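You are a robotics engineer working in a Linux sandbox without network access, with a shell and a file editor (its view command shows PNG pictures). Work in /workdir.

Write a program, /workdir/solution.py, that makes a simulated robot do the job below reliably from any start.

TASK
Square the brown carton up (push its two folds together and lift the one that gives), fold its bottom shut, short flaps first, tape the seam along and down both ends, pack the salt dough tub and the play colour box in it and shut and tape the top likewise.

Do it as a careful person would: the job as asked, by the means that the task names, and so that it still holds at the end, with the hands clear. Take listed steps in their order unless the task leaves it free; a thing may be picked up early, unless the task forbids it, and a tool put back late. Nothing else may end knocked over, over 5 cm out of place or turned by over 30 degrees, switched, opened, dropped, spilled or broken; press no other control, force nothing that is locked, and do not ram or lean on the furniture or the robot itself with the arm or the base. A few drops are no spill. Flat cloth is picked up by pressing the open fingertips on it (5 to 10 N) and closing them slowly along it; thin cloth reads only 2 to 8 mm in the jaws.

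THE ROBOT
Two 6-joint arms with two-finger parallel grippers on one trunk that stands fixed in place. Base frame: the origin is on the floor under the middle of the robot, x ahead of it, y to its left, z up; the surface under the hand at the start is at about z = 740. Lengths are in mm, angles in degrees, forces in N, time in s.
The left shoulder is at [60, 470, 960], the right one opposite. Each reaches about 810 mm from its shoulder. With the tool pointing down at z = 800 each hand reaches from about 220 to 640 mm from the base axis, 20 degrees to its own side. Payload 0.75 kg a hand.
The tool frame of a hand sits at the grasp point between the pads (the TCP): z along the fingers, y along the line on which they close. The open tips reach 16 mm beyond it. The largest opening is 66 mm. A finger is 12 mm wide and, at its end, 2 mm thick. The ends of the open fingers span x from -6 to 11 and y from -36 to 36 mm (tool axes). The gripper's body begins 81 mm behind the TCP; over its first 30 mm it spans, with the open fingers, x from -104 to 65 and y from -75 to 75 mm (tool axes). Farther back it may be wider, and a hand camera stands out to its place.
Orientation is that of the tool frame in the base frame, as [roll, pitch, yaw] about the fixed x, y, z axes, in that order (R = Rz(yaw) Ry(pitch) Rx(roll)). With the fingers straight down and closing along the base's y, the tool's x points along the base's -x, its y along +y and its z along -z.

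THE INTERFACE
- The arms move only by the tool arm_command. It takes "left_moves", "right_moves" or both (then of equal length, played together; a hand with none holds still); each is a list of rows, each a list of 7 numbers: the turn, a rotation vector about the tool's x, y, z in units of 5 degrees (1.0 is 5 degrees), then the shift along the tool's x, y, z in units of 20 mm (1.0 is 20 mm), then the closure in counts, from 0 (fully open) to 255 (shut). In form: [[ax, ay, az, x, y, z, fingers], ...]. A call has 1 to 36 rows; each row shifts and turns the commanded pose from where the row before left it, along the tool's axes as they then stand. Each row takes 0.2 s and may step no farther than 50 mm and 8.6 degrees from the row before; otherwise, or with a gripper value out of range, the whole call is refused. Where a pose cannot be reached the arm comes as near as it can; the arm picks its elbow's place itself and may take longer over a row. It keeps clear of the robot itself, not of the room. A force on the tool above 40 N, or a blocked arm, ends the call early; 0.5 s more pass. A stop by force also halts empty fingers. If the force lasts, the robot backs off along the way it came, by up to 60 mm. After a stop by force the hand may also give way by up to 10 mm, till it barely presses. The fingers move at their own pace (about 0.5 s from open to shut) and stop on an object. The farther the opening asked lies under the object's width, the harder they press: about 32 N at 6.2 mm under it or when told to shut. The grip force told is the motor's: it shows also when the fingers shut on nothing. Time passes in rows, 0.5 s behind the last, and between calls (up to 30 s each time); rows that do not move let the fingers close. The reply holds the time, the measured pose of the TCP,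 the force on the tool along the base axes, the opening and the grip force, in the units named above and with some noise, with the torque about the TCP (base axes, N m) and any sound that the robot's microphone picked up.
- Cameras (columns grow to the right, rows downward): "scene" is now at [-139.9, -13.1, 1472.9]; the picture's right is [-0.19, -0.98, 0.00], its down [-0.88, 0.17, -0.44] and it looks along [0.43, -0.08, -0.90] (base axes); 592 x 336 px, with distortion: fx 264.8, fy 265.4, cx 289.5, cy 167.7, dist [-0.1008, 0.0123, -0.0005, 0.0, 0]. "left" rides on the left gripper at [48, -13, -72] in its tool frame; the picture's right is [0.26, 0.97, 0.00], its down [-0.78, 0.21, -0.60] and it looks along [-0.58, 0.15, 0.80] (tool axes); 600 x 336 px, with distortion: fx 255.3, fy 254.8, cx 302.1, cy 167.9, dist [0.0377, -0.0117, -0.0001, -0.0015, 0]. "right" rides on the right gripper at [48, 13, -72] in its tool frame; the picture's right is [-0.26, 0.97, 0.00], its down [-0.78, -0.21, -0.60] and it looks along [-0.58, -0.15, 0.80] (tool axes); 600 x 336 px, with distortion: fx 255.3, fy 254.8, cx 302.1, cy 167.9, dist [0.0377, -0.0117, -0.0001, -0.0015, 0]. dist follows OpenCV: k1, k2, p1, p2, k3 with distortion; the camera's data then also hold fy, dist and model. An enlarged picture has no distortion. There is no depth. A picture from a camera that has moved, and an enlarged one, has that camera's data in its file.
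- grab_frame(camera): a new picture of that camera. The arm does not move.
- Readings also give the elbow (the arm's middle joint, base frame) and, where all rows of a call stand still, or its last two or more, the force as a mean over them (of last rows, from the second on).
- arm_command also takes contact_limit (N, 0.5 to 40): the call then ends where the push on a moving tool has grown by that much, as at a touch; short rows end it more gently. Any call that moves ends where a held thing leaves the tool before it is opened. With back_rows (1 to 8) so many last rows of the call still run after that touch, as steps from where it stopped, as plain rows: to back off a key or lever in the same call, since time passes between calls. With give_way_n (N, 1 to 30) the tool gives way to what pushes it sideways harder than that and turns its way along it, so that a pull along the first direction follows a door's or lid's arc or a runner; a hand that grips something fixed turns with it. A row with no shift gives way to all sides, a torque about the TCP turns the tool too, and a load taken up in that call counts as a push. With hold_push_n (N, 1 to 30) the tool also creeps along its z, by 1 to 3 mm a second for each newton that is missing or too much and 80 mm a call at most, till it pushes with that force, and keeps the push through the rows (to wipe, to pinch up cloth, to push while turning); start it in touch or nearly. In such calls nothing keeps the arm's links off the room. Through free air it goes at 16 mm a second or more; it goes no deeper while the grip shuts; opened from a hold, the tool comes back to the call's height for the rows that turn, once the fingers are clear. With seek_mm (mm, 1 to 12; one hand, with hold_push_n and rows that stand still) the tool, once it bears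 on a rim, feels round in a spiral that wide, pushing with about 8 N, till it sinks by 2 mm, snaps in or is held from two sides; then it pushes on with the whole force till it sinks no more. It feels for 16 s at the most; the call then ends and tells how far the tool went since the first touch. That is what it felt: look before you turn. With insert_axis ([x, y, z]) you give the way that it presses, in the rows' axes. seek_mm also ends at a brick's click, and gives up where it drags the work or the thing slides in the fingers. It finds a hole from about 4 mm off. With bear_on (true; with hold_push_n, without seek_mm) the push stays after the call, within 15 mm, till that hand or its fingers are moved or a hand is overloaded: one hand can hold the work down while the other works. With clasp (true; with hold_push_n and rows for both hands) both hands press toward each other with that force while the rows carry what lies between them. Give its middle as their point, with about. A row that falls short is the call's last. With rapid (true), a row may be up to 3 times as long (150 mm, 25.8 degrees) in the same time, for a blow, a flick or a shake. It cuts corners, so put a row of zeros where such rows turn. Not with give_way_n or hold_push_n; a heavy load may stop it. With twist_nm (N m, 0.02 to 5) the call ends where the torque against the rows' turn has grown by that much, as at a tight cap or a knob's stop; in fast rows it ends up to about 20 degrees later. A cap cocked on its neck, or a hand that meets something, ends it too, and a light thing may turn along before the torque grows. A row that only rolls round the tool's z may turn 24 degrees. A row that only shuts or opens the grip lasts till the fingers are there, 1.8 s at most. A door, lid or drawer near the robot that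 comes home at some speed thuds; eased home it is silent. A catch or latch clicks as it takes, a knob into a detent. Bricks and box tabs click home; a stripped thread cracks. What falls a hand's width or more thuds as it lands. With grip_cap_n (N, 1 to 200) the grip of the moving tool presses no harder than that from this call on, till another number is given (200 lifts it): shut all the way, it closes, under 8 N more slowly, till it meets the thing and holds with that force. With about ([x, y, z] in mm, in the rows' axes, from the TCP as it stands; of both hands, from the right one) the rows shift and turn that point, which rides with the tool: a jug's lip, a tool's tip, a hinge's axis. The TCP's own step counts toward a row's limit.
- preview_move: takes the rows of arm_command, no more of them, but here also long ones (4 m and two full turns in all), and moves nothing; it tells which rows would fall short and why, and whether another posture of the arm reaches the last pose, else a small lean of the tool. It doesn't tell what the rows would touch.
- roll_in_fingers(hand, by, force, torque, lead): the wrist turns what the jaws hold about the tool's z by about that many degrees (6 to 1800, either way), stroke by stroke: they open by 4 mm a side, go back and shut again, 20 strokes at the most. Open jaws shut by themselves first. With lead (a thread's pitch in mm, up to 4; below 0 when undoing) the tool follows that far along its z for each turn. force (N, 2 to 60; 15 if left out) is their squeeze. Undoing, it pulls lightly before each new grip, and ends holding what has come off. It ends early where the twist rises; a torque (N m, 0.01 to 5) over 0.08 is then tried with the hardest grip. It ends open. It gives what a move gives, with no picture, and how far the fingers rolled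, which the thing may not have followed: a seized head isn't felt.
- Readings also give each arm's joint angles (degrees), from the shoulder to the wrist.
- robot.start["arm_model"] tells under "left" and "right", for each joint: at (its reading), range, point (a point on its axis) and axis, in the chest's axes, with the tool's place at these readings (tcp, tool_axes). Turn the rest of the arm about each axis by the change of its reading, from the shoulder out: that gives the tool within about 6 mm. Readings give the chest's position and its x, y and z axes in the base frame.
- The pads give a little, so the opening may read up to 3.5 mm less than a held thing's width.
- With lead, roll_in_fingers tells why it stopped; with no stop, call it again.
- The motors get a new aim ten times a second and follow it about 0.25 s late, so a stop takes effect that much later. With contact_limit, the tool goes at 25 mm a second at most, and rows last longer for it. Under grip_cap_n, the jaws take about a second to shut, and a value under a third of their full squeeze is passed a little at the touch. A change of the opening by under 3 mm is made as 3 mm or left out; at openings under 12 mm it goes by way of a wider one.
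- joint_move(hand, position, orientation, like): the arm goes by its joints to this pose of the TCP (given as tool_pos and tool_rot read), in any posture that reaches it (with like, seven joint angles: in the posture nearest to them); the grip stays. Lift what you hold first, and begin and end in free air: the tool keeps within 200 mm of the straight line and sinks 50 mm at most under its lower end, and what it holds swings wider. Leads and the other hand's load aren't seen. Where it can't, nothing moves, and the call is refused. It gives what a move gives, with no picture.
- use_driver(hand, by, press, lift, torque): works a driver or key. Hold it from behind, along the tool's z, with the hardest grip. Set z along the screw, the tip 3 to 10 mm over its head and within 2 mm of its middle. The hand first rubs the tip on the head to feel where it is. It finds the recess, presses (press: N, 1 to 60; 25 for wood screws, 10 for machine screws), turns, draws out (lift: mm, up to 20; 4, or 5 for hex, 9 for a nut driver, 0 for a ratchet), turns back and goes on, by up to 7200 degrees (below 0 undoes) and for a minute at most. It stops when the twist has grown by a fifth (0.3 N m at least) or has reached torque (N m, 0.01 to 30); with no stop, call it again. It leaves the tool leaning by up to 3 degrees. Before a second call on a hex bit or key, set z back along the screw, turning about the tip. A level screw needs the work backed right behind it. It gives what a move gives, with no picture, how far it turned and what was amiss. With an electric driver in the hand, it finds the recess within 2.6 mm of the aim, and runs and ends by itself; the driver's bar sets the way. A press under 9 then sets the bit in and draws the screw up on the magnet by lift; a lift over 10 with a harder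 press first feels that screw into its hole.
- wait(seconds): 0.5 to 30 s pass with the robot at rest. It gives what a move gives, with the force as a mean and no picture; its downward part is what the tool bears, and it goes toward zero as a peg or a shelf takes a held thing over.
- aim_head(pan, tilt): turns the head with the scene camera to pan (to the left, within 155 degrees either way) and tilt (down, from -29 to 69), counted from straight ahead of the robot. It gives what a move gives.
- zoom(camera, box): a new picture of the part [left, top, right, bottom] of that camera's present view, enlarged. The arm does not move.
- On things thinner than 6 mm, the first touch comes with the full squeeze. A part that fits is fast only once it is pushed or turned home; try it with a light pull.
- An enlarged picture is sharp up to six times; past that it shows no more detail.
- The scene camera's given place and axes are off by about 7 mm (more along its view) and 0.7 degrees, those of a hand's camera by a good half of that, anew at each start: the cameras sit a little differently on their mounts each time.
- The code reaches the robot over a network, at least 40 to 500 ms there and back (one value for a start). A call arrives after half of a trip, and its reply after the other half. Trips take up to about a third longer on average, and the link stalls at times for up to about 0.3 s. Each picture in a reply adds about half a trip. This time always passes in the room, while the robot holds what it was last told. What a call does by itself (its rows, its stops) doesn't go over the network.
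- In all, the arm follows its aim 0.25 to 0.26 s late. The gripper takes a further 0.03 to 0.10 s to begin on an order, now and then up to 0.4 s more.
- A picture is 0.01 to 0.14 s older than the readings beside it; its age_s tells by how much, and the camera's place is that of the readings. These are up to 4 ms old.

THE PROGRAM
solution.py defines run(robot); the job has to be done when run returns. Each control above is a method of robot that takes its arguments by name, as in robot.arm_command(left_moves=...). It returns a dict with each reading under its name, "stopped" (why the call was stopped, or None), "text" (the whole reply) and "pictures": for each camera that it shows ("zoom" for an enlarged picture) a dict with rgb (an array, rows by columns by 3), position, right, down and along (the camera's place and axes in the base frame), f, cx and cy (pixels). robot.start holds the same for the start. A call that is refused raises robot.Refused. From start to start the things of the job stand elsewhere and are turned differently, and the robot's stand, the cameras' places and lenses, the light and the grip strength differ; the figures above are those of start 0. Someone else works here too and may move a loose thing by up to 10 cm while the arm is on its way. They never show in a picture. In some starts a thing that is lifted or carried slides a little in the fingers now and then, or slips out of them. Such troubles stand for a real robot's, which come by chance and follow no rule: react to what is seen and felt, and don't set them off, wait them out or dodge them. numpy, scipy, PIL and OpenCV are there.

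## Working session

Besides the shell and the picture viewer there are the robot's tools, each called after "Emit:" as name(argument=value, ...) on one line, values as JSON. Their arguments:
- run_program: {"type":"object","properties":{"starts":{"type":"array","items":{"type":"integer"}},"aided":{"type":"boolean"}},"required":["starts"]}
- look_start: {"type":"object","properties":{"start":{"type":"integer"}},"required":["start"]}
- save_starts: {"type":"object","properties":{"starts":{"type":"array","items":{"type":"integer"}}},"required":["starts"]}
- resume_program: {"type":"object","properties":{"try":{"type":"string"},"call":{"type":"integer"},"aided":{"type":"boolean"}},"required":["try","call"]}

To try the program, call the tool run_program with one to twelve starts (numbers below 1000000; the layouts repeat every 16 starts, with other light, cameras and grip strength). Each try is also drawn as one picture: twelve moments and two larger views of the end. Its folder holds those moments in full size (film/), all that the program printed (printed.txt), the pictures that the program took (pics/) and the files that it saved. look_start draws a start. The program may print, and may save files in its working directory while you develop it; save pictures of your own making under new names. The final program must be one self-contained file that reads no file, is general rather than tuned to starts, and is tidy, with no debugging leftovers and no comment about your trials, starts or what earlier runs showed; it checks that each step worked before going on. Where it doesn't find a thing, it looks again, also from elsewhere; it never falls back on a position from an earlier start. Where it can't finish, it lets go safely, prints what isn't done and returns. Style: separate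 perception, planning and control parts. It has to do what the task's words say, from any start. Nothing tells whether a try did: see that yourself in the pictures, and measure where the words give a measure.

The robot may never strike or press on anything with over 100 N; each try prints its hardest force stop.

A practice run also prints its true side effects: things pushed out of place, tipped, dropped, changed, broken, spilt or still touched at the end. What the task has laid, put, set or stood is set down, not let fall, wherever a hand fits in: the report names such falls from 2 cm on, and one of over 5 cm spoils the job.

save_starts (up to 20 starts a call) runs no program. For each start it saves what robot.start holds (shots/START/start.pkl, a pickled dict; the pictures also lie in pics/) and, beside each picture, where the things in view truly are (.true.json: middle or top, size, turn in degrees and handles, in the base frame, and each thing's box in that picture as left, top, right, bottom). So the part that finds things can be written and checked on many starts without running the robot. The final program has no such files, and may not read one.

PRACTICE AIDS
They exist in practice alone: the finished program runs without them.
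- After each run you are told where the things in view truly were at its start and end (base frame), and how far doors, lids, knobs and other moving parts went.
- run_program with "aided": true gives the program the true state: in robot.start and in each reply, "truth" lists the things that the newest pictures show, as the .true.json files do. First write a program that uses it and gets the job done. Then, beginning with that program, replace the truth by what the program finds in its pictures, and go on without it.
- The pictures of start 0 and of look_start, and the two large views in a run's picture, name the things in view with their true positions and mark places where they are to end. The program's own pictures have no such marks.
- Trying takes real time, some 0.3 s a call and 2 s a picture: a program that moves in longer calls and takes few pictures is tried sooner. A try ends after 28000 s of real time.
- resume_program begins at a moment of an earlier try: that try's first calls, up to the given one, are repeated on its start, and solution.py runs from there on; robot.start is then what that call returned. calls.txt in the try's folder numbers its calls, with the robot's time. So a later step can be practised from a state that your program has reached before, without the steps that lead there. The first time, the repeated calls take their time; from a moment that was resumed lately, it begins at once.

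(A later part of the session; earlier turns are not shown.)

```bash
cd /workdir && cat src/g_plan.py
```

```text
# ======================================================================== planning

PLATFORM_EDGE, PLATFORM_TOP = 176.0, 833.0
LEAFLET_SLOPE, CLUTTER_TOP = 0.51, TABLE + 78
HOVER = 85 * Z
REST = {'left': at((330, 340, 990), DOWN), 'right': at((330, -400, 990), DOWN)}
ASIDE = vec(-25, -25, 110, 0, 90, -25)
VIEWPOINTS = np.array([[58, 36, 53, -15, 72, 104], [82, 14, 98, -47, 54, 130], [82, 27, 110, -108, 77, -96],
                       [80, 2, 123, -72, 74, -7], [53, 31, 50, -18, 98, 13], [21, -12, 127, 55, 46, -30],
                       [25, 7, 133, 115, 46, -23], [33, 7, 125, 98, 25, -59]], float)


def posture(hand, q):
    """The tool's pose at joint angles given for the right arm, mirrored for the left."""
    return forward(hand, q * MIRROR[hand])[0]


def stance(yaw, tilt):
    """Fingers down, closing across the direction yaw, their tips ahead of the wrist along it by tilt."""
    return about_z(yaw) @ about_y(-tilt) @ DOWN


def hand_corners(opening):
    """The corners of the gripper's rail, of its two cameras and of the fingers' bulges, in the tool frame."""
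    half = opening / 2 + 23
    return np.vstack([block((-28, -76, -100), (25, 76, -69)), block((-110, -25, -132), (-62, 25, -97)),
                      block((38, -25, -90), (62, 25, -68)), block((-18, -half, -29), (18, half, -20))])


def rim(solids):
    """Points all round the footprint of some solids."""
    hull = cv2.convexHull(np.vstack(solids)[:, :2].astype(np.float32))[:, 0].astype(float)
    return np.vstack([np.linspace(a, b, int(np.linalg.norm(b - a) / 12) + 1, endpoint=False)
                      for a, b in zip(hull, np.roll(hull, 1, axis=0))])


class Room:
    """The free space over the table, with some of the job's things, and perhaps the open carton, standing on it."""

    def __init__(self, table_map, places, carton=None):
        self.map, self.edge, self.carton = table_map, table_map.edge, carton
        solids = [solid for thing, place in places.items() for solid in placed(place, thing.body)]
        taken = table_map.taken.copy()
        for solid in solids + ([] if carton is None else placed(carton, [block(-HALF_SIZE, HALF_SIZE)])):
            cv2.fillConvexPoly(taken, cv2.convexHull(table_map.cells(solid)[:, ::-1].astype(np.int32)), 1)
        self.distance = table_map.CELL * (cv2.distanceTransform(1 - taken, cv2.DIST_L2, 5)
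                                          - cv2.distanceTransform(taken, cv2.DIST_L2, 5))

    def gap(self, points):
        """How far points on the table lie from what stands there."""
        cells = self.map.cells(points)
        return self.distance[cells[..., 0], cells[..., 1]]

    def clearance(self, points):
        """How near the nearest of these points in the air comes to the table, the platform, a leaflet or a thing."""
        x, _, z = points.T
        leaflet = self.map.back_line[self.map.cells(points)[:, 1]] + LEAFLET_SLOPE * (z - TABLE) - x
        gaps = [z - TABLE, np.maximum(x - PLATFORM_EDGE, z - PLATFORM_TOP), leaflet, np.maximum(self.gap(points), z - CLUTTER_TOP)]
        if self.carton is not None:
            beside = (abs((points - self.carton.p) @ self.carton.R) - HALF_SIZE)[:, :2].max(1)
            gaps.append(np.maximum(beside, z - TABLE - LID - RIM) - 8)
        return np.min(gaps)

    def ease(self, hand, poses, opening=66):
        """How comfortably a hand takes these poses; below zero it cannot."""
        margins = [25.0]
        for pose in poses:
            margins += [1.5 * (joint_margin(hand, pose) - 6), self.clearance(placed(pose, [hand_corners(opening)])[0])]
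        return min(margins)


class Bite:
    """Where the fingertips take the tub or the box: how far ahead of its middle, how high, and at which tilts."""

    def __init__(self, ahead, height, tilts):
        self.ahead, self.height, self.tilts = ahead, height, tilts

    def grip(self, place, yaw, tilt):
        return at(place.p + about_z(yaw) @ vec(self.ahead, 0, self.height), stance(yaw, tilt))

    def at_tilt(self, tilt):
        return Bite(self.ahead, self.height, [tilt])


PARKING = {TUB: Bite(0, 42, (0, 20, -20, 35)), BOX: Bite(0, 27, (0, 20, -20, 35))}
PACKING = {TUB: Bite(0, 44, [20]), BOX: Bite(20, 34, [22])}


def grips(thing, place, bite):
    """The tool poses that take the tub or the box from above."""
    yaws = range(0, 360, 20) if thing is TUB else heading(place) + vec(0, 180)
    return [(tilt, bite.grip(place, yaw, tilt)) for tilt in bite.tilts for yaw in yaws]


def best_grip(room, hand, thing, place, bite):
    """The ease, tilt and tool pose of the best grip of this hand on a thing."""
    def merit(grip):
        tilt, pose = grip
        ease = room.ease(hand, [pose, pose + HOVER])
        return ease - 0.2 * abs(tilt) - (0.03 * abs(inverse(hand, pose)[5]) if ease > 0 else 0)
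    tilt, pose = max(grips(thing, place, bite), key=merit)
    return room.ease(hand, [pose, pose + HOVER]), tilt, pose


def stowing(carton, thing):
    """The left hand's pose that sets the tub or the box on the carton's floor; it leans the tub, to keep clear of the flaps."""
    along, across, yaw, lean = (58, -20, 18, 16) if thing is TUB else (-10, -12, 0, 0)
    place, bite = carton * upright(along, across, yaw, 2 * BOARD - LID), PACKING[thing]
    return bite.grip(place, heading(place) - 90, bite.tilts[0]).turned(place.R @ Y * -lean, place(-TUB_RADIUS, 0, 0))


class Stations:
    """Where the carton is squared up, where it is folded and taped, and where it is packed."""

    def __init__(self, room, gun):
        beside_gun = np.vstack(placed(gun, GUN.body))[:, 1].max() + 310
        y = np.clip(beside_gun, -80, 15)
        self.squaring = upright(min(400, room.map.back(y - 240, y + 100) - 135), y)
        self.taping = upright(min(max(350, room.edge + 88), room.map.back(-250, 0) - 172), -115, 135)
        self.packing = upright(min(self.taping.p[0] - 5, room.map.back(-70, 130) - 168), 30, 90)

    def spare(self, points):
        """How far points on the table lie from where the carton and the hands will work."""
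        x, y = np.moveaxis(points[..., :2] - self.squaring.p[:2], -1, 0)
        return np.minimum.reduce([y - 185, np.maximum(y - 255, abs(x) - 30),
                                  np.maximum(y - 215, np.maximum(-x, x - 110)), points[..., 1] - self.packing.p[1] - 120])


def parking_margin(room, stations, thing, place):
    outline = rim(placed(place, thing.body))
    return min(room.gap(outline).min() - 8, stations.spare(outline).min(), outline[:, 0].min() - room.edge - 4)


def spots(room, stations, thing, place, midway=False):
    """Places to set a thing down, the best first: out of the way, or midway within both hands' reach."""
    grid = np.stack(np.meshgrid(np.arange(240, 560, 10.0), np.arange(-60, 370, 10.0)), -1).reshape(-1, 2)
    ranked = []
    for yaw in ([0] if thing is TUB else [0, 45, 90, 135]):
        outline = grid[:, None] + rim(placed(upright(0, 0, yaw), thing.body))
        margin = np.minimum(room.gap(outline).min(1) - 8, outline[..., 0].min(1) - room.edge - 4)
        if midway:
            merit = np.minimum(margin, 15) - 0.15 * np.hypot(grid[:, 0] - 300, 2 * grid[:, 1])
        else:
            merit = (np.minimum(np.minimum(margin, stations.spare(outline).min(1)), 20)
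                     - 0.02 * np.linalg.norm(grid - place.p[:2], axis=1) - 0.04 * abs(grid[:, 0] - 350))
        ranked += [(merit[i], *grid[i], yaw) for i in np.flatnonzero(margin > 0)]
    return [upright(*entry[1:]) for entry in sorted(ranked, reverse=True)[:60]]


def carrying_height(room, thing, start, end):
    """Just off the table where the way is free, else over all that stands on it."""
    way = np.linspace(start.p, end.p, 30)
    reach = np.linalg.norm(rim(thing.body), axis=1).max()
    return 18.0 if room.gap(way).min() > reach + 12 else CLUTTER_TOP - TABLE + 10


def sliding_route(room, start, goal):
    """Poses of the flat carton on its way to a goal, each nudged clear of what stands near."""
    centre = FLAT_CARTON.anchor * (1, 1, 0)
    turning = wrap(heading(goal) - heading(start))
    count = int(max(np.linalg.norm(goal(centre) - start(centre)) / 25, abs(turning) / 6)) + 2
    nudges = np.array([(dx, dy, 0) for dx, dy in product(range(-60, 61, 6), repeat=2)], float)
    route, last = [], np.zeros(3)
    for share in np.arange(1, count + 1) / count:
        pose = at(start(centre) + (goal(centre) - start(centre)) * share, start.R @ about_z(turning * share), centre)
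        gaps = room.gap(rim(placed(pose, FLAT_CARTON.body)) + nudges[:, None, :2]).min(1)
        merit = np.minimum(gaps, 14) - 0.1 * np.linalg.norm(nudges, axis=1) - 0.1 * np.linalg.norm(nudges - last, axis=1)
        last = nudges[np.argmax(merit)]
        route.append(pose + last)
    return route + [goal]


def sliding_grips(room, route):
    """The hands' poses on the flat carton, in its frame, that serve along a whole route: both hands', or the right one's."""
    def best(hand, y, yaws):
        def ease(grip):
            return room.ease(hand, [pose * grip + lift for pose in route[::2] + route[-1:] for lift in (0 * Z, 50 * Z)])
        grip = max((at((0, y, 9), stance(yaw, tilt)) for yaw in yaws for tilt in (0, 15, 28, 40)),
                   key=lambda grip: ease(grip) - 20 * grip.R[2, 2])
        return grip if ease(grip) > 0 else None
    both = {'left': best('left', 50, range(-105, -10, 15)), 'right': best('right', -190, range(15, 110, 15))}
    if all(both.values()):
        return both
    alone = best('right', -70, range(-20, 100, 15))
    if alone is None:
        raise Failed('the flat carton lies out of reach')
    return {'right': alone}


SQUEEZE = ((8, 6), (14, 6), (14, 10), (14, 14), (14, 18), (14, 22), (20, 19), (30, 13), (45, 8.5), (60, 7), (75, 6), (87, 5.5))


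def raised(angle):
    """How the top of the lying carton has moved, in its frame, when the side walls stand at angle."""
    return WIDTH * vec(0, -cosd(angle), sind(angle))


def fold_prop(place, y, z, angle):
    """The shut left hand at the lying carton's left fold, leaning away from walls that stand at angle."""
    return at(place(0, y, z), place.R @ turn((-np.interp(angle, (30, 75), (36, 45)), 0, 0)) @ DOWN)


def fold_lifter(place, angle, height, out, rise):
    """The open right hand with its outer fingertip at the right fold, which it meets at height while that lies flat."""
    below = BOARD + raised(2)[2] - height + np.interp(angle, (15, 45, 75), (0, 3, 5))
    point = vec(0, -LENGTH / 2 - 1 - 2.5 * sind(angle) - out, BOARD - below + rise) + raised(angle)
    return at(place(point), place.R @ turn((12, 0, 0)) @ stance(0, np.interp(angle, (30, 80), (0, 20))), OUTER)


def top_presser(place, angle, rise):
    """The open right hand with its inner fingertip on top of the lying carton."""
    yaw, lean, pitch = (np.interp(angle, (87, 100, 125), values) for values in ((0, 0, 30), (3, -6, -6), (20, 25, 35)))
    R = place.R @ about_z(yaw) @ turn((lean, 0, 0)) @ stance(0, pitch)
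    return at(place(vec(-6, -38, 2 * BOARD + rise) + raised(angle)), R, INNER)


def flap_pinch():
    """The right hand's pose on the long flap at -y of the standing carton, in the carton's frame."""
    return at((-15, -WIDTH / 2 - BOARD / 2, HEIGHT / 2 + 39), about_y(-25) @ DOWN)


def as_standing(place):
    """The frame that the squared, lying carton has when it stands, its end toward the robot being the upper one."""
    return place * Pose((0, 0, WIDTH / 2 + BOARD), np.column_stack([Y, -Z, -X]))


def raising_route(place, goal):
    """Poses of the carton as it is turned up about its far edge and drawn in toward a goal."""
    lying, edge = as_standing(place), place(RIM, 0, 0)
    route = [lying.turned(place.R @ Y * angle, edge) + place.R @ vec(-back, -0.9 * angle, 3 + 0.1 * angle)
             for angle, back in ((15, 30), (30, 77), (50, 150), (70, 192), (90, 235))]
    return route + [goal + 12 * Z]


def leaning(carton, along, across, closing):
    """Fingers down with the wrist leaning toward the carton's +x by along and its +y by across; closing is in its axes."""
    return carton.R @ frame(-vec(np.tan(np.radians(along)), np.tan(np.radians(across)), 1), closing)


def short_flap(side, angle, reach, across):
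    """Where a fingertip bears on the short flap at the carton's +x or -x end, and the way that it pushes."""
    normal = vec(side * cosd(angle), 0, sind(angle))
    hinge = vec(side * LENGTH / 2, across, HEIGHT / 2 - 3)
    return hinge + reach * vec(-side * sind(angle), 0, cosd(angle)) + (4.2 + 0.8 * cosd(angle)) * normal, -normal


def short_flap_pinch(carton, side, angle, reach):
    """The right hand astride the short flap at the carton's +x or -x end, its fingertips that far from the crease."""
    R = about_y(-side * angle) @ frame(-Z, X)
    return carton * at(vec(side * (LENGTH + BOARD) / 2, 0, HEIGHT / 2 - 3) - reach * R[:, 2], R)


def long_flap(side, angle, reach, along):
    """Where a fingertip bears on the long flap at the carton's +y or -y side, and the way that it pushes."""
    normal = vec(0, side * cosd(angle), sind(angle))
    hinge = vec(along, side * WIDTH / 2, HEIGHT / 2 + 1)
    return hinge + reach * vec(0, -side * sind(angle), cosd(angle)) + 5.5 * normal, -normal


def flap_holder(carton, angle, reach):
    """The open left hand with its outer finger on the long flap at -y; once that is shut, the inner one is on the other."""
    return at(carton(long_flap(-1, angle, reach, 66)[0]), leaning(carton, 30, 0, -Y), INNER * (0, 1, 1))


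GUN_HANG, GUN_TURNING = 43, vec(400, -420, 1040)
WALL = HALF_SIZE[0] + ROLLER_RADIUS


def gun_grip(place, zero):
    """The right hand's pose on the lying gun's handle, as square to it as the wrist's range allows."""
    poses = [at(place(GUN_HANDLE + GUN_MIDDLE * Z), place.R @ about_z(180 + off) @ DOWN)
             for off in sorted(range(-16, 17), key=abs)]
    for pose in poses:
        joints = [inverse('right', pose + lift) for lift in (0 * Z, HOVER)]
        if all(q is not None and abs(q[5] - zero[5]) < JOINT_HIGH[5] - 3 and abs(q[5]) < 178 for q in joints):
            return pose
    raise Failed('the tape gun lies out of reach')


def gun_hold(hang):
    """The tool's pose in the gun's frame when the gun hangs down from the fingers by this angle."""
    return at(GUN_HANDLE, about_y(-hang) @ about_z(180) @ DOWN)


def gun_raised(grip, angle, held=GUN_HANDLE):
    """The hand's pose when it has raised the gun's handle by angle, the gun's toe staying on the table."""
    lying = grip * gun_hold(0).inverse()
    return at(lying.turned(lying.R @ Y * angle, lying(GUN_TOE))(held), grip.R)


def gun_shown(carton):
    """The hand's pose that shows the hanging gun to the head, turned the way that it will tape."""
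    return at(GUN_TURNING, about_z(heading(carton) - 90) @ DOWN)


def gun_turning(start, end):
    """Poses between two with the fingers down, the wrist turning the way round that its range allows."""
    first, last = (inverse('right', pose) for pose in (start, end))
    return [at(start(TIP) + (end(TIP) - start(TIP)) * share, forward('right', first + (last - first) * share)[0].R)
            for share in np.linspace(0, 1, 7)[1:]]


def taping_gun(carton, along, height, lean):
    """The gun's pose with its roller over the seam, its handle leaning ahead by lean."""
    return at(carton(along, 0, height), carton.R @ about_y(lean) @ np.column_stack([-Z, -X, Y]), ROLLER)


def seam_holder(carton):
    """The shut left hand on the taped seam, behind the gun."""
    return at(carton(-42, -10, LID), leaning(carton, 36, -29, (-0.6, -0.8, 0)))


WRIST = np.vstack([block((-35, -35, z), (35, 35, z + 25)) for z in (-240, -190, -140)])
BARE, SHALLOW, CONTENTS = 30.0, 80.0, 42.0


class Clasp:
    """How both hands hold the carton by its end walls: the point midway between them, their tilt, roll, opening and force."""

    def __init__(self, middle, tilt=26.0, roll=0.0, opening=66.0, force=8.0):
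        self.middle, self.tilt, self.roll, self.opening, self.force = middle, tilt, roll, opening, force

    def pose(self, hand, out=0.0):
        """The hand with its fingertips on its end wall, or that far out from it."""
        side = 1 if hand == 'left' else -1
        R = about_y(side * self.tilt) @ about_z(90 + side * (90 + self.roll)) @ DOWN
        tips = block((-3.5, -self.opening / 2 - 2, 0), (8.5, self.opening / 2 + 2, 0)) @ R.T
        return self.middle * at(side * (HALF_SIZE[0] + out - (side * (tips - 2.5 * R[:, 0]))[:, 0].min()) * X, R, TIP + 2.5 * X)


def between(corners, step, spin):
    """Poses through some corners, no farther apart than a step and a spin."""
    poses = corners[:1]
    for one, other in zip(corners, corners[1:]):
        count = np.ceil(max(np.linalg.norm(other.p - one.p) / step, np.linalg.norm(rotvec(one.R.T @ other.R)) / spin))
        poses += [one.toward(other, share) for share in np.arange(1, count + 1) / max(count, 1)]
    return poses


def shifting_route(carton, station, height, pivot):
    """Clasps at a height that slide the carton to a station: only along its length, and turning about its weight's place."""
    corners = [Pose(carton(pivot, 0, height + 4), carton.R)]
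    goal = Pose((*station(pivot, 0, 0)[:2], corners[0].p[2]), station.R)
    aside = goal.inverse()(corners[0].p)[1]
    if abs(aside) > 12 and abs(wrap(heading(carton) - heading(goal))) < 20:
        corners.append(Pose(corners[0].p, about_z(100 if heading(goal) > 112 else 120)))
    crossing = sind(heading(corners[-1]) - heading(goal))
    if abs(crossing) > 0.25:
        corners.append(corners[-1] - corners[-1].R @ X * aside / crossing)
    corners += [Pose(corners[-1].p, goal.R), goal]
    return [Clasp(place - place.R @ X * pivot) for place in between(corners, 25, 9)]


def flipping_route(carton, height):
    """Clasps that lift the carton off its head, turn it over about its long axis at a height, and stand it on its bottom."""
    clasp = lambda z, tilt, roll: Clasp(Pose((*carton.p[:2], TABLE + z), carton.R), tilt, roll, opening=14, force=12)
    return ([clasp(RIM - BARE + rise, SHALLOW, 90) for rise in (0, 14)] + [clasp(height - 10, 86, 90)]
            + [clasp(height, 90, roll) for roll in np.linspace(90, 270, 7)]
            + [clasp(height - 15, 85, 270)] + [clasp(LID + BARE + rise, SHALLOW, 270) for rise in (18, 6, -3)])


def flipping_ease(room, carton, height):
    """How far the hands stay from everything, and from their joints' limits, while they turn the carton over."""
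    poses = [(hand, clasp.pose(hand, out)) for clasp in flipping_route(carton, height) for hand in HANDS for out in (0, 25)]
    return min(min(room.ease(hand, [pose], 14), room.clearance(placed(pose, [WRIST])[0])) for hand, pose in poses)


def flipping_place(room, packing):
    """Where, and how high, the carton is best turned over: low, and near the packing station."""
    options = [(packing - shift * Y, height) for shift in range(0, 161, 16) for height in (140, 170, 200)]
    return max(options, key=lambda option: min(flipping_ease(room, *option), 14) + 0.03 * option[0].p[1] - 0.05 * option[1])
```

```bash
cd /workdir && sed -n 1,400p src/h_job.py
```

```text
# ======================================================================== the job

GRIP_FORCE = 20
WIDTHS = {TUB: (46, 60), BOX: (37, 51), GUN: (16, 28), FLAT_CARTON: (0.8, 9)}


class Job:
    """The steps of the job, each with its check."""

    def __init__(self, robot):
        self.rig = Rig(robot)
        self.left, self.right = self.rig.left, self.rig.right
        self.eyes = Eyes(self.rig)
        self.places, self.carton, self.floor = {}, None, {self.left: 0.0, self.right: 0.0}
        self.taken, self.gun_home, self.hold = {}, None, None

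    def persist(self, attempt, tries, trouble):
        """Repeat an attempt till it tells that its aim is reached. Where a move is stopped, the hands back off first."""
        stopped = False
        for count in range(tries):
            try:
                if stopped:
                    self.back_off(self.left, self.right)
                    stopped = False
                if attempt(count):
                    return
            except Stopped:
                stopped = True
        raise Failed(trouble)

    def back_off(self, *arms):
        """Put back whatever these hands hold, and take them to rest."""
        for arm in arms:
            thing, grip = self.taken.get(arm, (None, None))
            if thing is GUN and self.holds(arm, GUN):
                self.return_gun()
                continue
            arm.push = np.zeros(3)
            if thing in (TUB, BOX) and self.holds(arm, thing):
                lift = max(arm.aim.p[2] + 40, TABLE + LID + RIM + 60) - grip.p[2]
                self.rig.move({arm: arm.aim + (grip.p[2] + lift - arm.aim.p[2]) * Z}, step=15)
                self.rig.travel({arm: grip + lift * Z}, step=20)
                self.set_down(arm, grip)
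            elif thing is FLAT_CARTON:
                self.rig.touch(arm, 15)
            if thing is not None:
                self.let_go(arm, min(66, arm.opening + 14))
        self.rig.move({arm: arm.aim - 30 * arm.aim.R[:, 2] for arm in arms}, step=15)
        self.rest(*arms)

    def give_up(self):
        """Let go of everything safely, as far as that can be done."""
        for _ in range(3):
            try:
                return self.back_off(self.left, self.right)
            except (Failed, self.rig.robot.Refused):
                continue

    # ---- getting to know the room

    def calibrate(self):
        """Take pictures from many sides, to learn where the hands and the cameras truly are."""
        rig, eyes = self.rig, self.eyes
        for arm in (self.left, self.right):
            rig.swing(arm, posture(arm.hand, ASIDE))
        rig.call('aim_head', pan=0, tilt=52)
        shots = [eyes.shot('scene', (x, y, x + 210, y + 119)) for x, y in ((190, 60), (190, 140), (60, 80), (320, 90))]
        for shift in (0, 6):
            for arm in (self.left, self.right):
                for q in VIEWPOINTS:
                    rig.swing(arm, posture(arm.hand, q - vec(shift, shift, 0, 0, 0, 0)))
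                    shots.append(eyes.shot(arm.hand))
                rig.swing(arm, posture(arm.hand, ASIDE))
            if eyes.calibrate(shots):
                return rig.set_zeros(eyes.calibration)
        raise Failed('the cameras show too little to place the hands by')

    def survey(self):
        for thing in (FLAT_CARTON, GUN, TUB, BOX):
            self.find(thing)
        self.map = self.eyes.table_map(self.places)
        self.eyes.note_backdrop(self.map)
        self.stations = Stations(self.room(*self.places), self.places[GUN])
        for arm in (self.left, self.right):
            self.rig.swing(arm, REST[arm.hand])

    def room(self, *without, carton=None):
        places = {thing: place for thing, place in self.places.items() if thing not in without}
        return Room(self.map, places, carton or self.carton)

    def find(self, thing):
        """Find a thing on the table: from the head, and failing that from the hands."""
        place = self.eyes.find(thing, near=self.places.get(thing))
        for arm, q in product((self.left, self.right), VIEWPOINTS[[4, 5]]):
            if place is None and arm not in self.taken and not arm.push.any():
                back = arm.aim
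                self.rig.grip(arm, OPEN)
                self.rig.swing(arm, posture(arm.hand, q))
                place = self.eyes.find(thing, arm.hand) or self.eyes.find(thing)
                self.rig.swing(arm, back)
        if place is None:
            raise Failed(f'the {thing.name} is not to be seen')
        self.places[thing] = place
        return place

    def rest(self, *arms):
        """Raise these hands and take them out of the head's sight of the work."""
        for arm in arms:
            arm.push, arm.trim = np.zeros(3), np.zeros(6)
        self.rig.move({arm: arm.aim + max(0, (930 if self.carton else 900) - arm.aim(TIP)[2]) * Z for arm in arms})
        self.rig.travel({arm: REST[arm.hand] for arm in arms})
        for arm in arms:
            self.rig.resync(arm)

    # ---- taking and setting down the tub and the box

    def pick(self, arm, thing, bite):
        """Grip the tub or the box where it stands. Gives the grip's tilt."""
        rig, place = self.rig, self.places[thing]
        arm.closure = OPEN
        for _ in range(4):
            ease, tilt, grip = best_grip(self.room(thing, FLAT_CARTON), arm.hand, thing, place, bite)
            if ease < 0:
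                raise Stopped(f'the {thing.name} stands out of reach')
            rig.travel({arm: grip + HOVER + 30 * grip.R[:, 0]})
            seen = self.eyes.find(thing, arm.hand, place) or self.find(thing)
            moved, place = np.linalg.norm(seen.p - place.p), seen
            self.places[thing] = place
            if moved < 15:
                break
        grip = min((pose for _, pose in grips(thing, place, bite.at_tilt(tilt))), key=lambda pose: np.linalg.norm(pose.R - grip.R))
        rig.move({arm: [grip + HOVER, grip + 45 * Z]})
        rig.move({arm: grip}, step=5, contact_limit=20)
        rig.settle(arm)
        self.taken[arm] = thing, grip
        rig.grip(arm, SHUT, grip_cap_n=GRIP_FORCE)
        self.check_hold(arm, thing)
        return tilt

    def holds(self, arm, thing):
        return WIDTHS[thing][0] < arm.opening < WIDTHS[thing][1]

    def check_hold(self, arm, thing):
        if not self.holds(arm, thing):
            raise Stopped(f'the {thing.name} is not in the hand')

    def let_go(self, arm, opening=66):
        arm.push = np.zeros(3)
        self.rig.grip(arm, closure(opening), grip_cap_n=200)
        self.taken.pop(arm, None)

    def set_down(self, arm, pose):
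        """Lower what the hand holds till it stands."""
        self.rig.move({arm: pose + 14 * Z}, step=15)
        self.rig.settle(arm)
        self.rig.touch(arm, 22)

    def packing_ease(self, thing, place):
        room = self.room(thing, FLAT_CARTON, carton=self.carton or self.stations.packing)
        return best_grip(room, 'left', thing, place, PACKING[thing])[0]

    def park(self, thing):
        """Stand the tub or the box where the left hand can take it for packing, and where it is not in the way till then."""
        def attempt(count):
            place, room, bite, slack = self.find(thing), self.room(thing, FLAT_CARTON), PARKING[thing], 5 * count
            out_of_the_way = self.carton is not None or parking_margin(room, self.stations, thing, place) > 2 - slack
            if out_of_the_way and self.packing_ease(thing, place) > (max(0, 5 - slack) if self.carton is None else 0):
                return True
            arm = self.left if best_grip(room, 'left', thing, place, bite)[0] > 0 else self.right
            tilt = self.pick(arm, thing, bite)
            place, room = self.places[thing], self.room(thing)
            options = ((spot, best_grip(room, arm.hand, thing, spot, bite.at_tilt(tilt)))
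                       for spot in spots(room, self.stations, thing, place, midway=arm is self.right)
                       if arm is self.right or self.packing_ease(thing, spot) > 10)
            spot, (_, _, grip) = next((option for option in options if option[1][0] > 5), (place, (0, 0, arm.aim)))
            lift = carrying_height(self.room(thing, FLAT_CARTON), thing, place, spot) * Z
            self.rig.move({arm: arm.aim + lift}, step=15)
            self.rig.travel({arm: grip + lift}, step=20)
            self.set_down(arm, grip)
            self.places[thing] = spot
            self.let_go(arm)
            self.rest(arm)
        self.persist(attempt, 7, f'the {thing.name} cannot be moved out of the way')

    def make_room(self):
        self.park(TUB)
        self.park(BOX)

    # ---- squaring the carton up

    def slide_carton(self):
        """Slide the flat carton, under the fingertips, to where both hands can work on it."""
        rig, goal = self.rig, self.stations.squaring

        def attempt(_):
            place = self.find(FLAT_CARTON)
            if np.linalg.norm(place.p - goal.p) < 18 and abs(wrap(heading(place))) < 5:
                return True
            room = self.room(FLAT_CARTON)
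            route = sliding_route(room, place, goal)
            grips = {rig.arms[hand]: grip for hand, grip in sliding_grips(room, [place] + route).items()}
            for arm in grips:
                arm.closure = OPEN
            rig.travel({arm: place * grip + 120 * Z for arm, grip in grips.items()})
            rig.move({arm: place * grip + 15 * Z for arm, grip in grips.items()})
            if all(rig.touch(arm, 30) for arm in grips):
                grips = {arm: grip + (arm.aim.p - (place * grip).p) * Z for arm, grip in grips.items()}
                for pose in route:
                    for arm, grip in grips.items():
                        way = (pose * grip).p - arm.aim.p
                        arm.push = (way / max(np.linalg.norm(way), 5) * 4.5 - 11 * Z) / len(grips)
                    rig.move({arm: pose * grip for arm, grip in grips.items()}, step=8, spin=2, ease=False)
            self.rest(*grips)
        self.persist(attempt, 7, 'the flat carton cannot be slid into reach of both hands')

    def lift_fold(self, place, angle, height):
        """Push the carton's two folds together and lift the right one. Gives the carton's place once its walls stand."""
        rig, left, right = self.rig, self.left, self.right
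        left.closure, right.closure = SHUT, OPEN
        floor = {left: 0.0, right: 0.0}
        prop = lambda y, rise=0.0, angle=0.0: fold_prop(place, y, floor[left] + rise, angle)
        lifter = lambda angle, out=0.0, rise=0.0: fold_lifter(place, angle, height, out, floor[right] + rise)
        rig.travel({left: prop(125, 170), right: lifter(angle, 14, 170 - raised(angle)[2])})
        rig.move({left: prop(115, 22), right: lifter(angle, 14, 14)})
        for arm, point in [(left, TIP), (right, OUTER)][:2 if angle < 9 else 1]:
            rig.touch(arm, 40)
            floor[arm] = self.floor[arm] = arm.point(point)[2] - TABLE
        left.push = -3 * Z
        rig.move({left: [prop(115), prop(106)], right: [lifter(angle, 14), lifter(angle, 7)]}, step=8)
        rig.settle(right, within=0.7)
        rig.move({left: prop(LENGTH / 2), right: lifter(angle)}, step=8)

        def squeeze(angle, force):
            way = unit(LENGTH * Y - raised(angle)) * force
            left.push, right.push = place.R @ vec(0, -way[1], -3), place.R @ (way - np.interp(angle, (20, 45), (0, 1.5)) * Z)
            rig.move({left: [prop(LENGTH / 2, angle=angle)] * 2, right: [lifter(angle)] * 2}, step=8, spin=3)
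            span = lambda one, other: np.linalg.norm(one(TIP) - other(OUTER))
            return span(left.pose, right.pose) - span(left.aim, right.aim)

        squeeze(angle, 3)
        first, path = squeeze(angle, 6), [angle]
        place = place + place.R @ Y * (place.inverse()(left.point())[1] - LENGTH / 2 - 1)
        for step, force in (stage for stage in SQUEEZE if stage[0] > angle):
            path.append(step)
            if not -16 < squeeze(step, force) < first + (5.5 if step <= 30 else 20):
                break
        else:
            return place
        for step in sorted(set(path[:-1]), reverse=True):
            squeeze(step, 4)
        left.push, right.push = np.zeros(3), np.zeros(3)
        rig.move({left: left.aim + place.R @ vec(0, 8, 16), right: right.aim - place.R @ Y * 15}, step=6)
        rig.move({left: left.aim + place.R @ vec(0, 70, 150), right: right.aim + 120 * Z})
        return None

    def overbend(self, place, angle, furthest):
        """Lean the walls far past upright by a fingertip on top, so that they spring back to square."""
        rig, left, right = self.rig, self.left, self.right
        propped, right.closure = left.push.any(), OPEN
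        top = lambda angle, rise: top_presser(place, angle, rise)
        if not propped:
            rig.travel({right: top(angle, 60)})
            rig.move({right: top(angle, 12)})
        right.push = place.R @ vec(0, 2, -4)
        rig.move({right: top(angle, -2)}, step=4, spin=2)
        rise = right.point(INNER)[2] - top(angle, 0)(INNER)[2]
        right.push = place.R @ vec(0, 2, -8)
        rig.move({right: [top(angle, rise)] * 2})
        if propped:
            left.push = np.zeros(3)
            rig.move({left: left.aim + place.R @ vec(0, 35, 8), right: top(97, rise)}, step=6, spin=2)
            rig.move({left: left.aim + place.R @ vec(0, 110, 190)})
        for step in np.linspace(97, furthest, 6):
            right.push = place.R @ vec(0, np.interp(step, (90, 120), (2.5, 0)), -np.interp(step, (100, 140), (8, 4)))
            rig.move({right: top(step, rise)}, step=8, spin=3)
        rig.call('wait', seconds=6)
        right.push = np.zeros(3)
        rig.move({right: [top(step, rise + 0.15 * (furthest - step)) for step in np.linspace(furthest, 100, 4)[1:]]
                  + [top(95, 35)]}, step=10, spin=4)

    def square_up(self):
        heights, furthest = (6, 5, 7.5, 4, 6.5, 8.5, 3, 6, 5, 7), 141

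        def attempt(count):
            nonlocal furthest
            place, angle = self.eyes.tube(self.places[FLAT_CARTON])
            if place is None or angle < 9:
                self.slide_carton()
                place, angle = self.places[FLAT_CARTON], 2
            self.places[FLAT_CARTON] = place
            if abs(angle - 90) < 6:
                return True
            if angle < 76:
                place, angle = self.lift_fold(place, angle, heights[count] if angle < 9 else -2), 87
            else:
                furthest += 0.8 * (90 - angle)
            if place is not None:
                self.overbend(place, angle, furthest)
            self.rest(self.left, self.right)
        self.persist(attempt, len(heights), 'the carton does not stay square')

    def raise_carton(self, place, goal):
        """Take the lying carton by its upper bottom flap and stand it on its head."""
        rig, arm = self.rig, self.right
        level = as_standing(place) * flap_pinch()
        grip = level.turned(place.R @ Y * 18, level(TIP))
        arm.closure = OPEN
        rig.swing(arm, grip - 60 * grip.R[:, 2] + 90 * Z)
        rig.move({arm: grip - 50 * grip.R[:, 2]})
        rig.settle(arm)
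        rig.move({arm: grip}, step=10)
        self.taken[arm] = FLAT_CARTON, grip
        rig.grip(arm, SHUT)
        self.check_hold(arm, FLAT_CARTON)
        rig.move({arm: [pose * flap_pinch() for pose in raising_route(place, goal)]}, step=12, spin=4)
        rig.settle(arm)
        rig.move({arm: goal * flap_pinch()}, step=4)
        self.let_go(arm, 27)
        rig.move({arm: arm.aim + 55 * Z})
        self.rest(arm)

    def stand_up(self):
        goal = self.stations.taping + RIM * Z

        def attempt(count):
            if count:
                self.carton = self.eyes.carton(goal, OPEN_END, OPEN_END)
                if self.carton is not None:
                    return True
                self.square_up()
            self.raise_carton(self.places[FLAT_CARTON], goal)
        self.persist(attempt, 5, 'the carton does not stand up')
        del self.places[FLAT_CARTON]

    # ---- folding the flaps

    def felt(self, arm):
        """The carton's place, at the height at which this hand has felt the table."""
        return self.carton + self.floor[arm] * Z

    def crease_short_flaps(self):
        """Pinch each short flap of the open tube and bend it part way in, where it keeps the tube from shearing."""
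        rig, arm = self.rig, self.right
        goal = self.stations.taping * upright(0, 0, -5, RIM)
        for side in (-1, 1):
            pinch = lambda angle, reach=40: short_flap_pinch(self.felt(arm), side, angle, reach)
            arm.closure = OPEN
            rig.travel({arm: pinch(0, 105)})
            rig.move({arm: pinch(0)}, step=12)
            rig.settle(arm)
            self.taken[arm] = FLAT_CARTON, arm.aim
            rig.grip(arm, SHUT)
            self.check_hold(arm, FLAT_CARTON)
            self.carton = goal
            rig.move({arm: pinch(0, 42)}, step=6, spin=2)
            arm.push = -8 * Z
            rig.move({arm: [pinch(angle) for angle in (0, 15, 30, 45)]}, step=8, spin=4)
            rig.call('wait', seconds=5)
            rig.move({arm: pinch(CREASED_END[0])}, step=8, spin=4)
            rig.press(arm, np.zeros(3))
            self.let_go(arm, 40)
            rig.move({arm: [pinch(CREASED_END[0], 90), pinch(CREASED_END[0], 90) + 30 * Z]})
        self.rest(arm)

    def fold_short_flaps(self, bent):
        """Fold both short flaps in: the far one till it stays, while the left hand goes on holding the near one."""
        rig, left, right, carton = self.rig, self.left, self.right, self.carton

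        def near(angle, reach, force=0.0):
            point, way = short_flap(1, angle, reach, -WIDTH / 2 - BOARD + 19)
            left.push = carton.R @ way * force
            return at(self.felt(left)(point - 2 * way), leaning(carton, np.interp(angle, (0, 60), (35, 30)), 0, -Y))

        def far(angle, reach, force=0.0, across=-30, tilt=None, lean=0):
            point, way = short_flap(-1, angle, reach, across)
            right.push = carton.R @ way * force
            tilt = np.interp(angle, (0, 90), (40, 25)) if tilt is None else tilt
            return at(self.felt(right)(point), leaning(carton, -tilt, lean, X))

        left.closure, right.closure = closure(50), SHUT
        rig.travel({left: near(-35, 45) + 60 * Z, right: far(-35, 45) + 60 * Z})
        rig.move({left: near(-25, 45), right: far(-25, 45)})
        rig.settle(left, right)
        for angle, reach in ((0, 45), (20, 44), (40, 42), (60, 39), (80, 36), (93, 34)):
            force = SHORT_CREASE / reach * np.clip(0.2 + (angle - bent) / 20, 0, 1)
            rig.move({left: near(angle, reach, force), right: far(angle, reach, force)}, step=8)
        for angle, across, tilt, lean in ((115, -24, 15, 4), (135, -18, 7, 8), (152, -15, 3, 10)):
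            rig.move({right: far(angle, 38, SHORT_CREASE / 38, across, tilt, lean)}, step=5, spin=4)
        rig.call('wait', seconds=6)
        rig.move({left: near(93, 34, 4), right: far(120, 38, 2, -15, 7, 8)}, step=8)
        rig.move({right: [far(75, 38, 0, -15, 7, 8), far(75, 38, 0, -15, 7, 8) + 90 * Z]})
        rig.settle(left)

    def fold_long_flaps(self):
        """Fold the long flaps over the short ones, and leave the open left hand holding both."""
        rig, left, right, carton = self.rig, self.left, self.right, self.carton

        def shut_finger(angle, reach, force=0.0):
```

```bash
cd /workdir && sed -n 400,760p src/h_job.py; cat src/z_run.py
```

```text
        def shut_finger(angle, reach, force=0.0):
            point, way = long_flap(1, angle, reach, 32)
            right.push = carton.R @ way * force
            return at(self.felt(right)(point), leaning(carton, -28, np.interp(angle, (0, 60), (15, 27)), Y))

        def outer_finger(angle, reach, force=0.0):
            left.push = carton.R @ long_flap(-1, angle, reach, 0)[1] * force
            return flap_holder(self.felt(left), angle, reach)

        rig.grip(left, closure(36))
        rig.travel({right: shut_finger(-25, 58) + 60 * Z})
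        rig.move({right: shut_finger(-20, 58)})
        rig.settle(right)
        holding = left.push
        for angle, reach in ((0, 58), (15, 58), (30, 56), (45, 54), (60, 51), (75, 48), (90, 46)):
            goal = shut_finger(angle, reach, LONG_CREASE / reach * min(1, 0.15 + angle / 20))
            left.push = holding - right.push * (1, 1, 0)
            rig.move({right: goal, left: left.aim}, step=8)
            if np.linalg.norm(right.point() - goal(TIP)) > 16:
                raise Stopped('a long flap has jammed')
        rig.press(right, -15 * Z)
        left.push = np.zeros(3)
        rig.grip(left, closure(50))
        left.closure = OPEN
        rig.move({left: [left.aim + 40 * Z, outer_finger(-10, 54)]}, step=12)
        for angle, reach in ((0, 54), (15, 53), (30, 51), (45, 48), (60, 44), (75, 40), (90, 37)):
            goal = outer_finger(angle, reach, LONG_CREASE / reach * min(1, 0.15 + angle / 20))
            right.push = -15 * Z - left.push * (1, 1, 0)
            rig.move({left: goal, right: right.aim}, step=8)
        rig.press(left, -14 * Z)
        right.push = np.zeros(3)
        rig.move({right: right.aim + carton.R @ vec(-10, 20, 40)})
        rig.press(left, -20 * Z)
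        self.rest(right)

    def flaps_held(self):
        return abs(self.felt(self.left).inverse()(self.left.point())[2] - LID - 2) < 9

    def hold_flaps(self, lower):
        """Press the half risen long flaps shut again, from above, with the open left hand."""
        rig, left = self.rig, self.left
        left.closure, pose = OPEN, flap_holder(self.felt(left), 90, 37)
        self.carton = self.eyes.carton(self.carton, SHUT_END, lower) or self.carton
        rig.travel({left: pose + 90 * Z})
        rig.settle(left)
        for rise, force in ((35, 3), (15, 8), (0, 14), (0, 20)):
            left.push = -force * Z
            rig.move({left: pose + rise * Z}, step=6)
        if not self.flaps_held():
            raise Stopped('the flaps do not shut')

    def fold_flaps(self, lower):
        upper = CREASED_END if lower == OPEN_END else OPEN_END

        def attempt(count):
            if count:
                self.back_off(self.left, self.right)
            elif upper == CREASED_END:
                self.crease_short_flaps()
            self.see_carton(upper, lower)
            self.fold_short_flaps(upper[0])
            self.fold_long_flaps()
            return self.flaps_held()
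        self.persist(attempt, 4, 'the flaps do not shut')

    # ---- taping

    def grip_gun(self):
        """Shut the right hand on the lying gun's handle. Gives where the gun lay."""
        rig, arm, place = self.rig, self.right, self.find(GUN)
        for _ in range(3):
            arm.closure, aimed = closure(50), place
            rig.travel({arm: gun_grip(aimed, arm.zero) + HOVER})
            place = self.eyes.find(GUN, 'right', aimed) or self.eyes.find(GUN, near=aimed) or aimed
            if close_to(place, aimed, 15, 8):
                place = aimed
                break
        self.places[GUN], grip = place, gun_grip(place, arm.zero)
        rig.move({arm: grip + 30 * Z})
        rig.move({arm: grip}, step=8)
        rig.settle(arm)
        self.taken[arm] = GUN, grip
        rig.grip(arm, SHUT, grip_cap_n=200)
        self.check_hold(arm, GUN)
        return place

    def take_gun(self):
        """Grip the gun's handle, let the gun swing down about it on its toe, and bring it upright."""
        rig, arm = self.rig, self.right
        place = self.grip_gun()
        self.gun_home, self.hold, grip = self.gun_home or place, None, self.taken[arm][1]
        rig.grip(arm, SHUT, grip_cap_n=12)
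        arm.push = 0.6 * GUN_WEIGHT * Z
        rig.move({arm: [gun_raised(grip, angle) for angle in np.linspace(0, GUN_HANG, 6)[1:]]}, step=15)
        rig.settle(arm)
        rig.grip(arm, SHUT, grip_cap_n=200)
        self.show_gun()

    def show_gun(self):
        """Bring the gun before the head, and see how it hangs in the fingers."""
        rig, arm, shown = self.rig, self.right, gun_shown(self.carton)
        high = lambda pose: pose + (self.carton.p[2] + 280 - pose(TIP)[2]) * Z
        arm.push, arm.trim = GUN_WEIGHT * Z, np.zeros(6)
        if self.hold is None:
            rig.move({arm: [arm.aim + 20 * Z, at(GUN_TURNING, arm.aim.R)]}, step=15)
            rig.move({arm: gun_turning(arm.aim, shown)}, spin=8)
            self.hold = gun_hold(GUN_HANG + 4)
        elif np.linalg.norm(arm.aim.p - shown.p) > 30:
            rig.move({arm: [high(arm.aim), high(shown + vec(-40, 90, 0)), shown]}, step=20, spin=5)
        self.check_hold(arm, GUN)
        self.hold = self.eyes.gun_hold(arm.pose, self.hold) or self.hold

    def return_gun(self):
        """Set the gun on its toe where it belongs, and let it down on its side."""
        rig, arm = self.rig, self.right
        self.show_gun()
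        grip, hold = gun_grip(self.gun_home, arm.zero), self.hold
        hang = np.degrees(np.arctan2(hold.R[0, 2], -hold.R[2, 2]))
        lowered = lambda angle: gun_raised(grip, angle, hold(TIP))
        rig.move({arm: gun_turning(arm.aim, at(GUN_TURNING, grip.R))}, spin=8)
        rig.move({arm: [lowered(hang) + 30 * Z, lowered(hang - 2)]}, step=12)
        arm.push = 0.6 * GUN_WEIGHT * Z
        rig.move({arm: lowered(hang - 6)}, step=8, grip_cap_n=12)
        rig.move({arm: [lowered(angle) for angle in np.linspace(hang - 6, 4, 5)[1:]]}, step=12)
        arm.push = np.zeros(3)
        rig.move({arm: lowered(0)}, step=4)
        self.let_go(arm, 50)
        self.rest(arm)

    def tidy_gun(self):
        """Put the gun back, and see that it lies where it belongs."""
        def attempt(count):
            if self.right not in self.taken:
                if close_to(self.find(GUN), self.gun_home, 18 + 5 * count, 9 + 3 * count):
                    return True
                self.take_gun()
            self.return_gun()
        self.persist(attempt, 6, 'the tape gun is not back in its place')
        self.gun_home = None

    def roll(self, along, height, lean, forward=0.0, down=0.0, step=6):
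        """Take the gun's roller to a place at the seam, pressing forward and down. Gives where it seems to be."""
        left, right, carton = self.left, self.right, self.felt(self.right)
        right.push = carton.R @ vec(forward, 0, GUN_WEIGHT - down)
        paths = {right: taping_gun(carton, along, height, lean) * self.hold}
        if left.push.any():
            left.push, paths[left] = carton.R @ vec(-0.6 * forward, 0, left.push[2]), left.aim
        self.rig.move(paths, step=step, spin=4)
        return (carton.inverse() * right.pose * self.hold.inverse())(ROLLER)

    def catch_tape(self):
        """Press the tape's end on the far wall and roll it up toward the edge. Gives where the wall seems to be, if it holds."""
        rig, roll = self.rig, self.roll
        for lean, force in ((-18, 9), (-24, 11), (-18, 14)):
            roll(-WALL - 15, -5, lean, step=10)
            rig.settle(self.right)
            wall = roll(-WALL, -5, lean, 6)[0]
            wall = min(roll(wall, -2, lean, force)[0], -WALL + 8)
            rig.heard = ''
            on_wall = roll(wall, 30, -18, force)[0]
            if 'rip' in rig.heard.split('snap')[-1]:
                rig.heard = ''
                return on_wall
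            roll(-WALL - 15, 30, -18)
        return None

    def tape_seam(self, wall):
        """Roll the tape over the far edge and along the seam, the left hand making way and then holding on behind the gun."""
        rig, left, carton, roll = self.rig, self.left, self.carton, self.roll
        for height in range(41, 80, 4):
            if roll(wall - 4, height, -18, 9)[0] > wall + 4:
                break
        roll(-WALL + 8, height + 10, -14, 6)
        for height in range(height + 14, 90, 5):
            if roll(-96, height, -8, 1)[0] > -101:
                break
        top = level = LID + ROLLER_RADIUS - 2
        settled = lambda place: np.clip(place[2], level - 14, level + 8)
        roll(-96, top, -3, 0, 4)
        for along, forward in ((-95, 1), (-60, 3), (-30, 3)):
            top = settled(roll(along, top, 8, forward, 11))
        holder, left.push = seam_holder(self.felt(left)), np.zeros(3)
        rig.move({left: [left.aim + carton.R @ way for way in (vec(20, -10, 45), vec(5, -110, 60))]})
        left.closure = SHUT
        rig.move({left: holder + carton.R @ vec(40, -110, 60)})
        for along, lean in ((0, 20), (30, 32), (60, 44), (88, 56)):
            top = settled(roll(along, top, lean, 3, 11))
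        rig.move({left: [holder + carton.R @ vec(0, -50, 35), holder + 12 * Z]})
        rig.settle(left)
        for force in (8, 22):
            left.push = -force * Z
            rig.move({left: holder}, step=5)
        place = roll(102, top, 58, 2, 11)
        if place[0] < 104:
            roll(min(210 - place[0], 118), settled(place), 58, 2, 10)
        return settled(place)

    def tape_near_end(self, top):
        """Roll the tape down the near wall from just under its edge. True if the tape has not torn till there.

        The gun swings down in the fingers as it is pressed on this wall, so the hand rises meanwhile."""
        roll = self.roll
        roll(WALL, top + 2, 60, 1)
        for landing in (top - 7, top - 13, top - 19):
            roll(WALL + 4, landing, 60)
            self.rig.settle(self.right)
            wall = roll(WALL - 2, landing + 2, 60, -4)[0]
            for rise in (8, 12):
                wall = roll(wall - 2, landing + rise, 60, -8)[0]
            if wall > WALL - 28:
                break
            roll(WALL, top + 2, 60, 1)
        wall = max(wall, WALL - 22)
        roll(wall, top - 22, 60, -8)
        whole = 'snap' not in self.rig.heard
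        roll(wall, top - 42, 60, -8)
        return whole

    def lay_tape(self):
        """Roll the tape up the far end, along the seam and down the near end, and cut it. True if it went on in one piece."""
        rig, left = self.rig, self.left
        self.roll(-190, 70, 0, step=15)
        wall = self.catch_tape()
        if wall is None:
            self.roll(-190, 70, 0, step=15)
            return False
        whole = self.tape_near_end(self.tape_seam(wall))
        for along, height, lean in ((WALL + 8, 10, 58), (150, 25, 48), (160, 90, 30)):
            self.roll(along, height, lean)
        left.push = np.zeros(3)
        rig.move({left: [left.aim + 25 * Z, left.aim + self.carton.R @ vec(40, -130, 80)]})
        self.rest(left)
        return whole

    def tape(self, lower):
        """Tape the shut flaps, and again if the tape has torn or does not show along the seam and down the end."""
        def attempt(_):
            if not self.left.push.any():
                self.hold_flaps(lower)
            self.carton = self.eyes.carton(self.carton, SHUT_END, lower) or self.carton
            self.take_gun()
            whole = self.lay_tape()
            self.return_gun()
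            self.carton = self.eyes.carton(self.carton, SHUT_END, lower) or self.carton
            return whole and self.eyes.taped(self.carton)
        self.persist(attempt, 6, 'the tape does not hold')
        self.tidy_gun()

    # ---- moving the carton between both hands

    def clasp(self, clasp, share=0.0, out=0.0, rise=0.0, drift=None, **options):
        """Take both hands to their places in a clasp, pressing toward each other with a share of its force."""
        paths = {}
        for arm, side in ((self.left, 1), (self.right, -1)):
            arm.push = -side * share * clasp.force * clasp.middle.R[:, 0]
            paths[arm] = clasp.pose(arm.hand, out) + (self.floor[arm] + rise) * Z + (drift[arm] if drift else 0)
        self.rig.move(paths, **options)

    def spread(self, clasp):
        """How much farther apart than they are aimed the clasping hands stand."""
        left, right = (arm.point() - arm.aim(TIP) for arm in (self.left, self.right))
        return (left - right) @ clasp.middle.R[:, 0]

    def carry(self, route):
        """Take the carton along a route of clasps, making up for how the arms trail; stop if it gets away."""
        arms, clasp = (self.left, self.right), route[0]
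        self.left.closure = self.right.closure = closure(clasp.opening)
        self.rig.travel({arm: clasp.pose(arm.hand, 35) + 120 * Z for arm in arms})
        self.clasp(clasp, out=25, rise=20)
        self.clasp(clasp, out=15)
        self.rig.settle(*arms)
        for share in (0.2, 0.6, 1):
            self.clasp(clasp, share, step=4)
        drift = {arm: np.zeros(3) for arm in arms}
        for clasp in route[1:] if abs(self.spread(clasp)) < 14 else ():
            self.clasp(clasp, 1, drift=drift, step=10, spin=5, ease=False)
            if self.spread(clasp) < -16:
                break
            apart = clasp.middle.R[:, 0] * self.spread(clasp) / 2
            for arm, side in zip(arms, (1, -1)):
                drift[arm] = 0.4 * drift[arm] - 0.6 * (arm.point() - arm.aim(TIP) - side * apart)
        self.clasp(clasp, 0.3, drift=drift)
        self.clasp(clasp, out=18, rise=5, drift=drift, step=5)
        self.clasp(clasp, out=35, rise=TABLE + 210 - clasp.middle.p[2])
        self.rest(*arms)

    def see_carton(self, upper, lower, *elsewhere):
        """Find the standing carton again, where it was or at other places where it may be."""
        for place in (*elsewhere, self.carton):
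            seen = self.eyes.carton(place, upper, lower)
            if seen is not None:
                self.carton = seen
                return seen
        raise Failed('the carton is not to be seen standing')

    def bring(self, station, upper, lower, pivot=0.0, leeway=0.0):
        """Bring the standing carton to a station."""
        def attempt(count):
            carton, slack = self.see_carton(upper, lower, *[station][:count]), leeway + min(12 + 6 * count, 30)
            if close_to(carton, station, slack, slack / 2):
                return True
            self.carry(shifting_route(carton, station, BARE if lower == SHUT_END else -BARE, pivot))
        self.persist(attempt, 6, 'the carton does not come along')

    def flip(self):
        """Turn the carton over between both hands."""
        station, height = flipping_place(Room(self.map, self.places), self.stations.packing)

        def attempt(count):
            if count and not self.eyes.taped(self.see_carton(SHUT_END, OPEN_END), ends=False):
                return self.see_carton(OPEN_END, SHUT_END)
            self.bring(station, SHUT_END, OPEN_END)
            self.carry(flipping_route(self.carton, height))
        self.persist(attempt, 5, 'the carton does not turn over')

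    # ---- packing

    def stow(self, thing):
        """Set the tub or the box on the carton's floor."""
        rig, arm, over_rim = self.rig, self.left, (LID + RIM + 15) * Z
        self.pick(arm, thing, PACKING[thing])
        rig.move({arm: [arm.aim + 15 * Z, arm.aim + over_rim]}, step=15)
        self.see_carton(OPEN_END, SHUT_END)
        pose = stowing(self.felt(arm), thing)
        rig.travel({arm: pose + over_rim}, step=20)
        rig.move({arm: pose + 75 * Z}, step=15)
        rig.settle(arm)
        self.set_down(arm, pose)
        self.let_go(arm, min(66, arm.opening + 13))
        rig.move({arm: [arm.aim + 30 * Z, arm.aim + over_rim - 30 * Z]}, step=12)
        arm.closure = OPEN
        self.rest(arm)

    def pack(self, thing):
        def attempt(count):
            if count and self.eyes.inside(thing, self.see_carton(OPEN_END, SHUT_END)):
                return True
            self.bring(self.stations.packing, OPEN_END, SHUT_END, CONTENTS * (thing is BOX), 15)
            self.park(thing)
            self.stow(thing)
        self.persist(attempt, 6, f'the {thing.name} does not get into the carton')
        del self.places[thing]

    def steps(self):
        return [('look round', self.calibrate), ('find the things', self.survey), ('make room', self.make_room),
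                ('slide the carton into reach', self.slide_carton), ('square the carton up', self.square_up),
                ('stand it on its head', self.stand_up), ('fold its bottom shut', lambda: self.fold_flaps(OPEN_END)),
                ('tape its bottom', lambda: self.tape(OPEN_END)), ('turn it over', self.flip),
                ('pack the tub', lambda: self.pack(TUB)), ('pack the box', lambda: self.pack(BOX)),
                ('bring it back', lambda: self.bring(self.stations.taping, OPEN_END, SHUT_END, CONTENTS)),
                ('fold its top shut', lambda: self.fold_flaps(SHUT_END)), ('tape its top', lambda: self.tape(SHUT_END))]


def run(robot):
    job = Job(robot)
    steps = job.steps()
    for done, (_, step) in enumerate(steps):
        try:
            step()
        except (Failed, robot.Refused) as trouble:
            job.give_up()
            print(f'Stopped: {trouble}. Not done: ' + '; '.join(name for name, _ in steps[done:]) + '.')
            return
    print('The carton is packed, and taped at the bottom and the top.')
```

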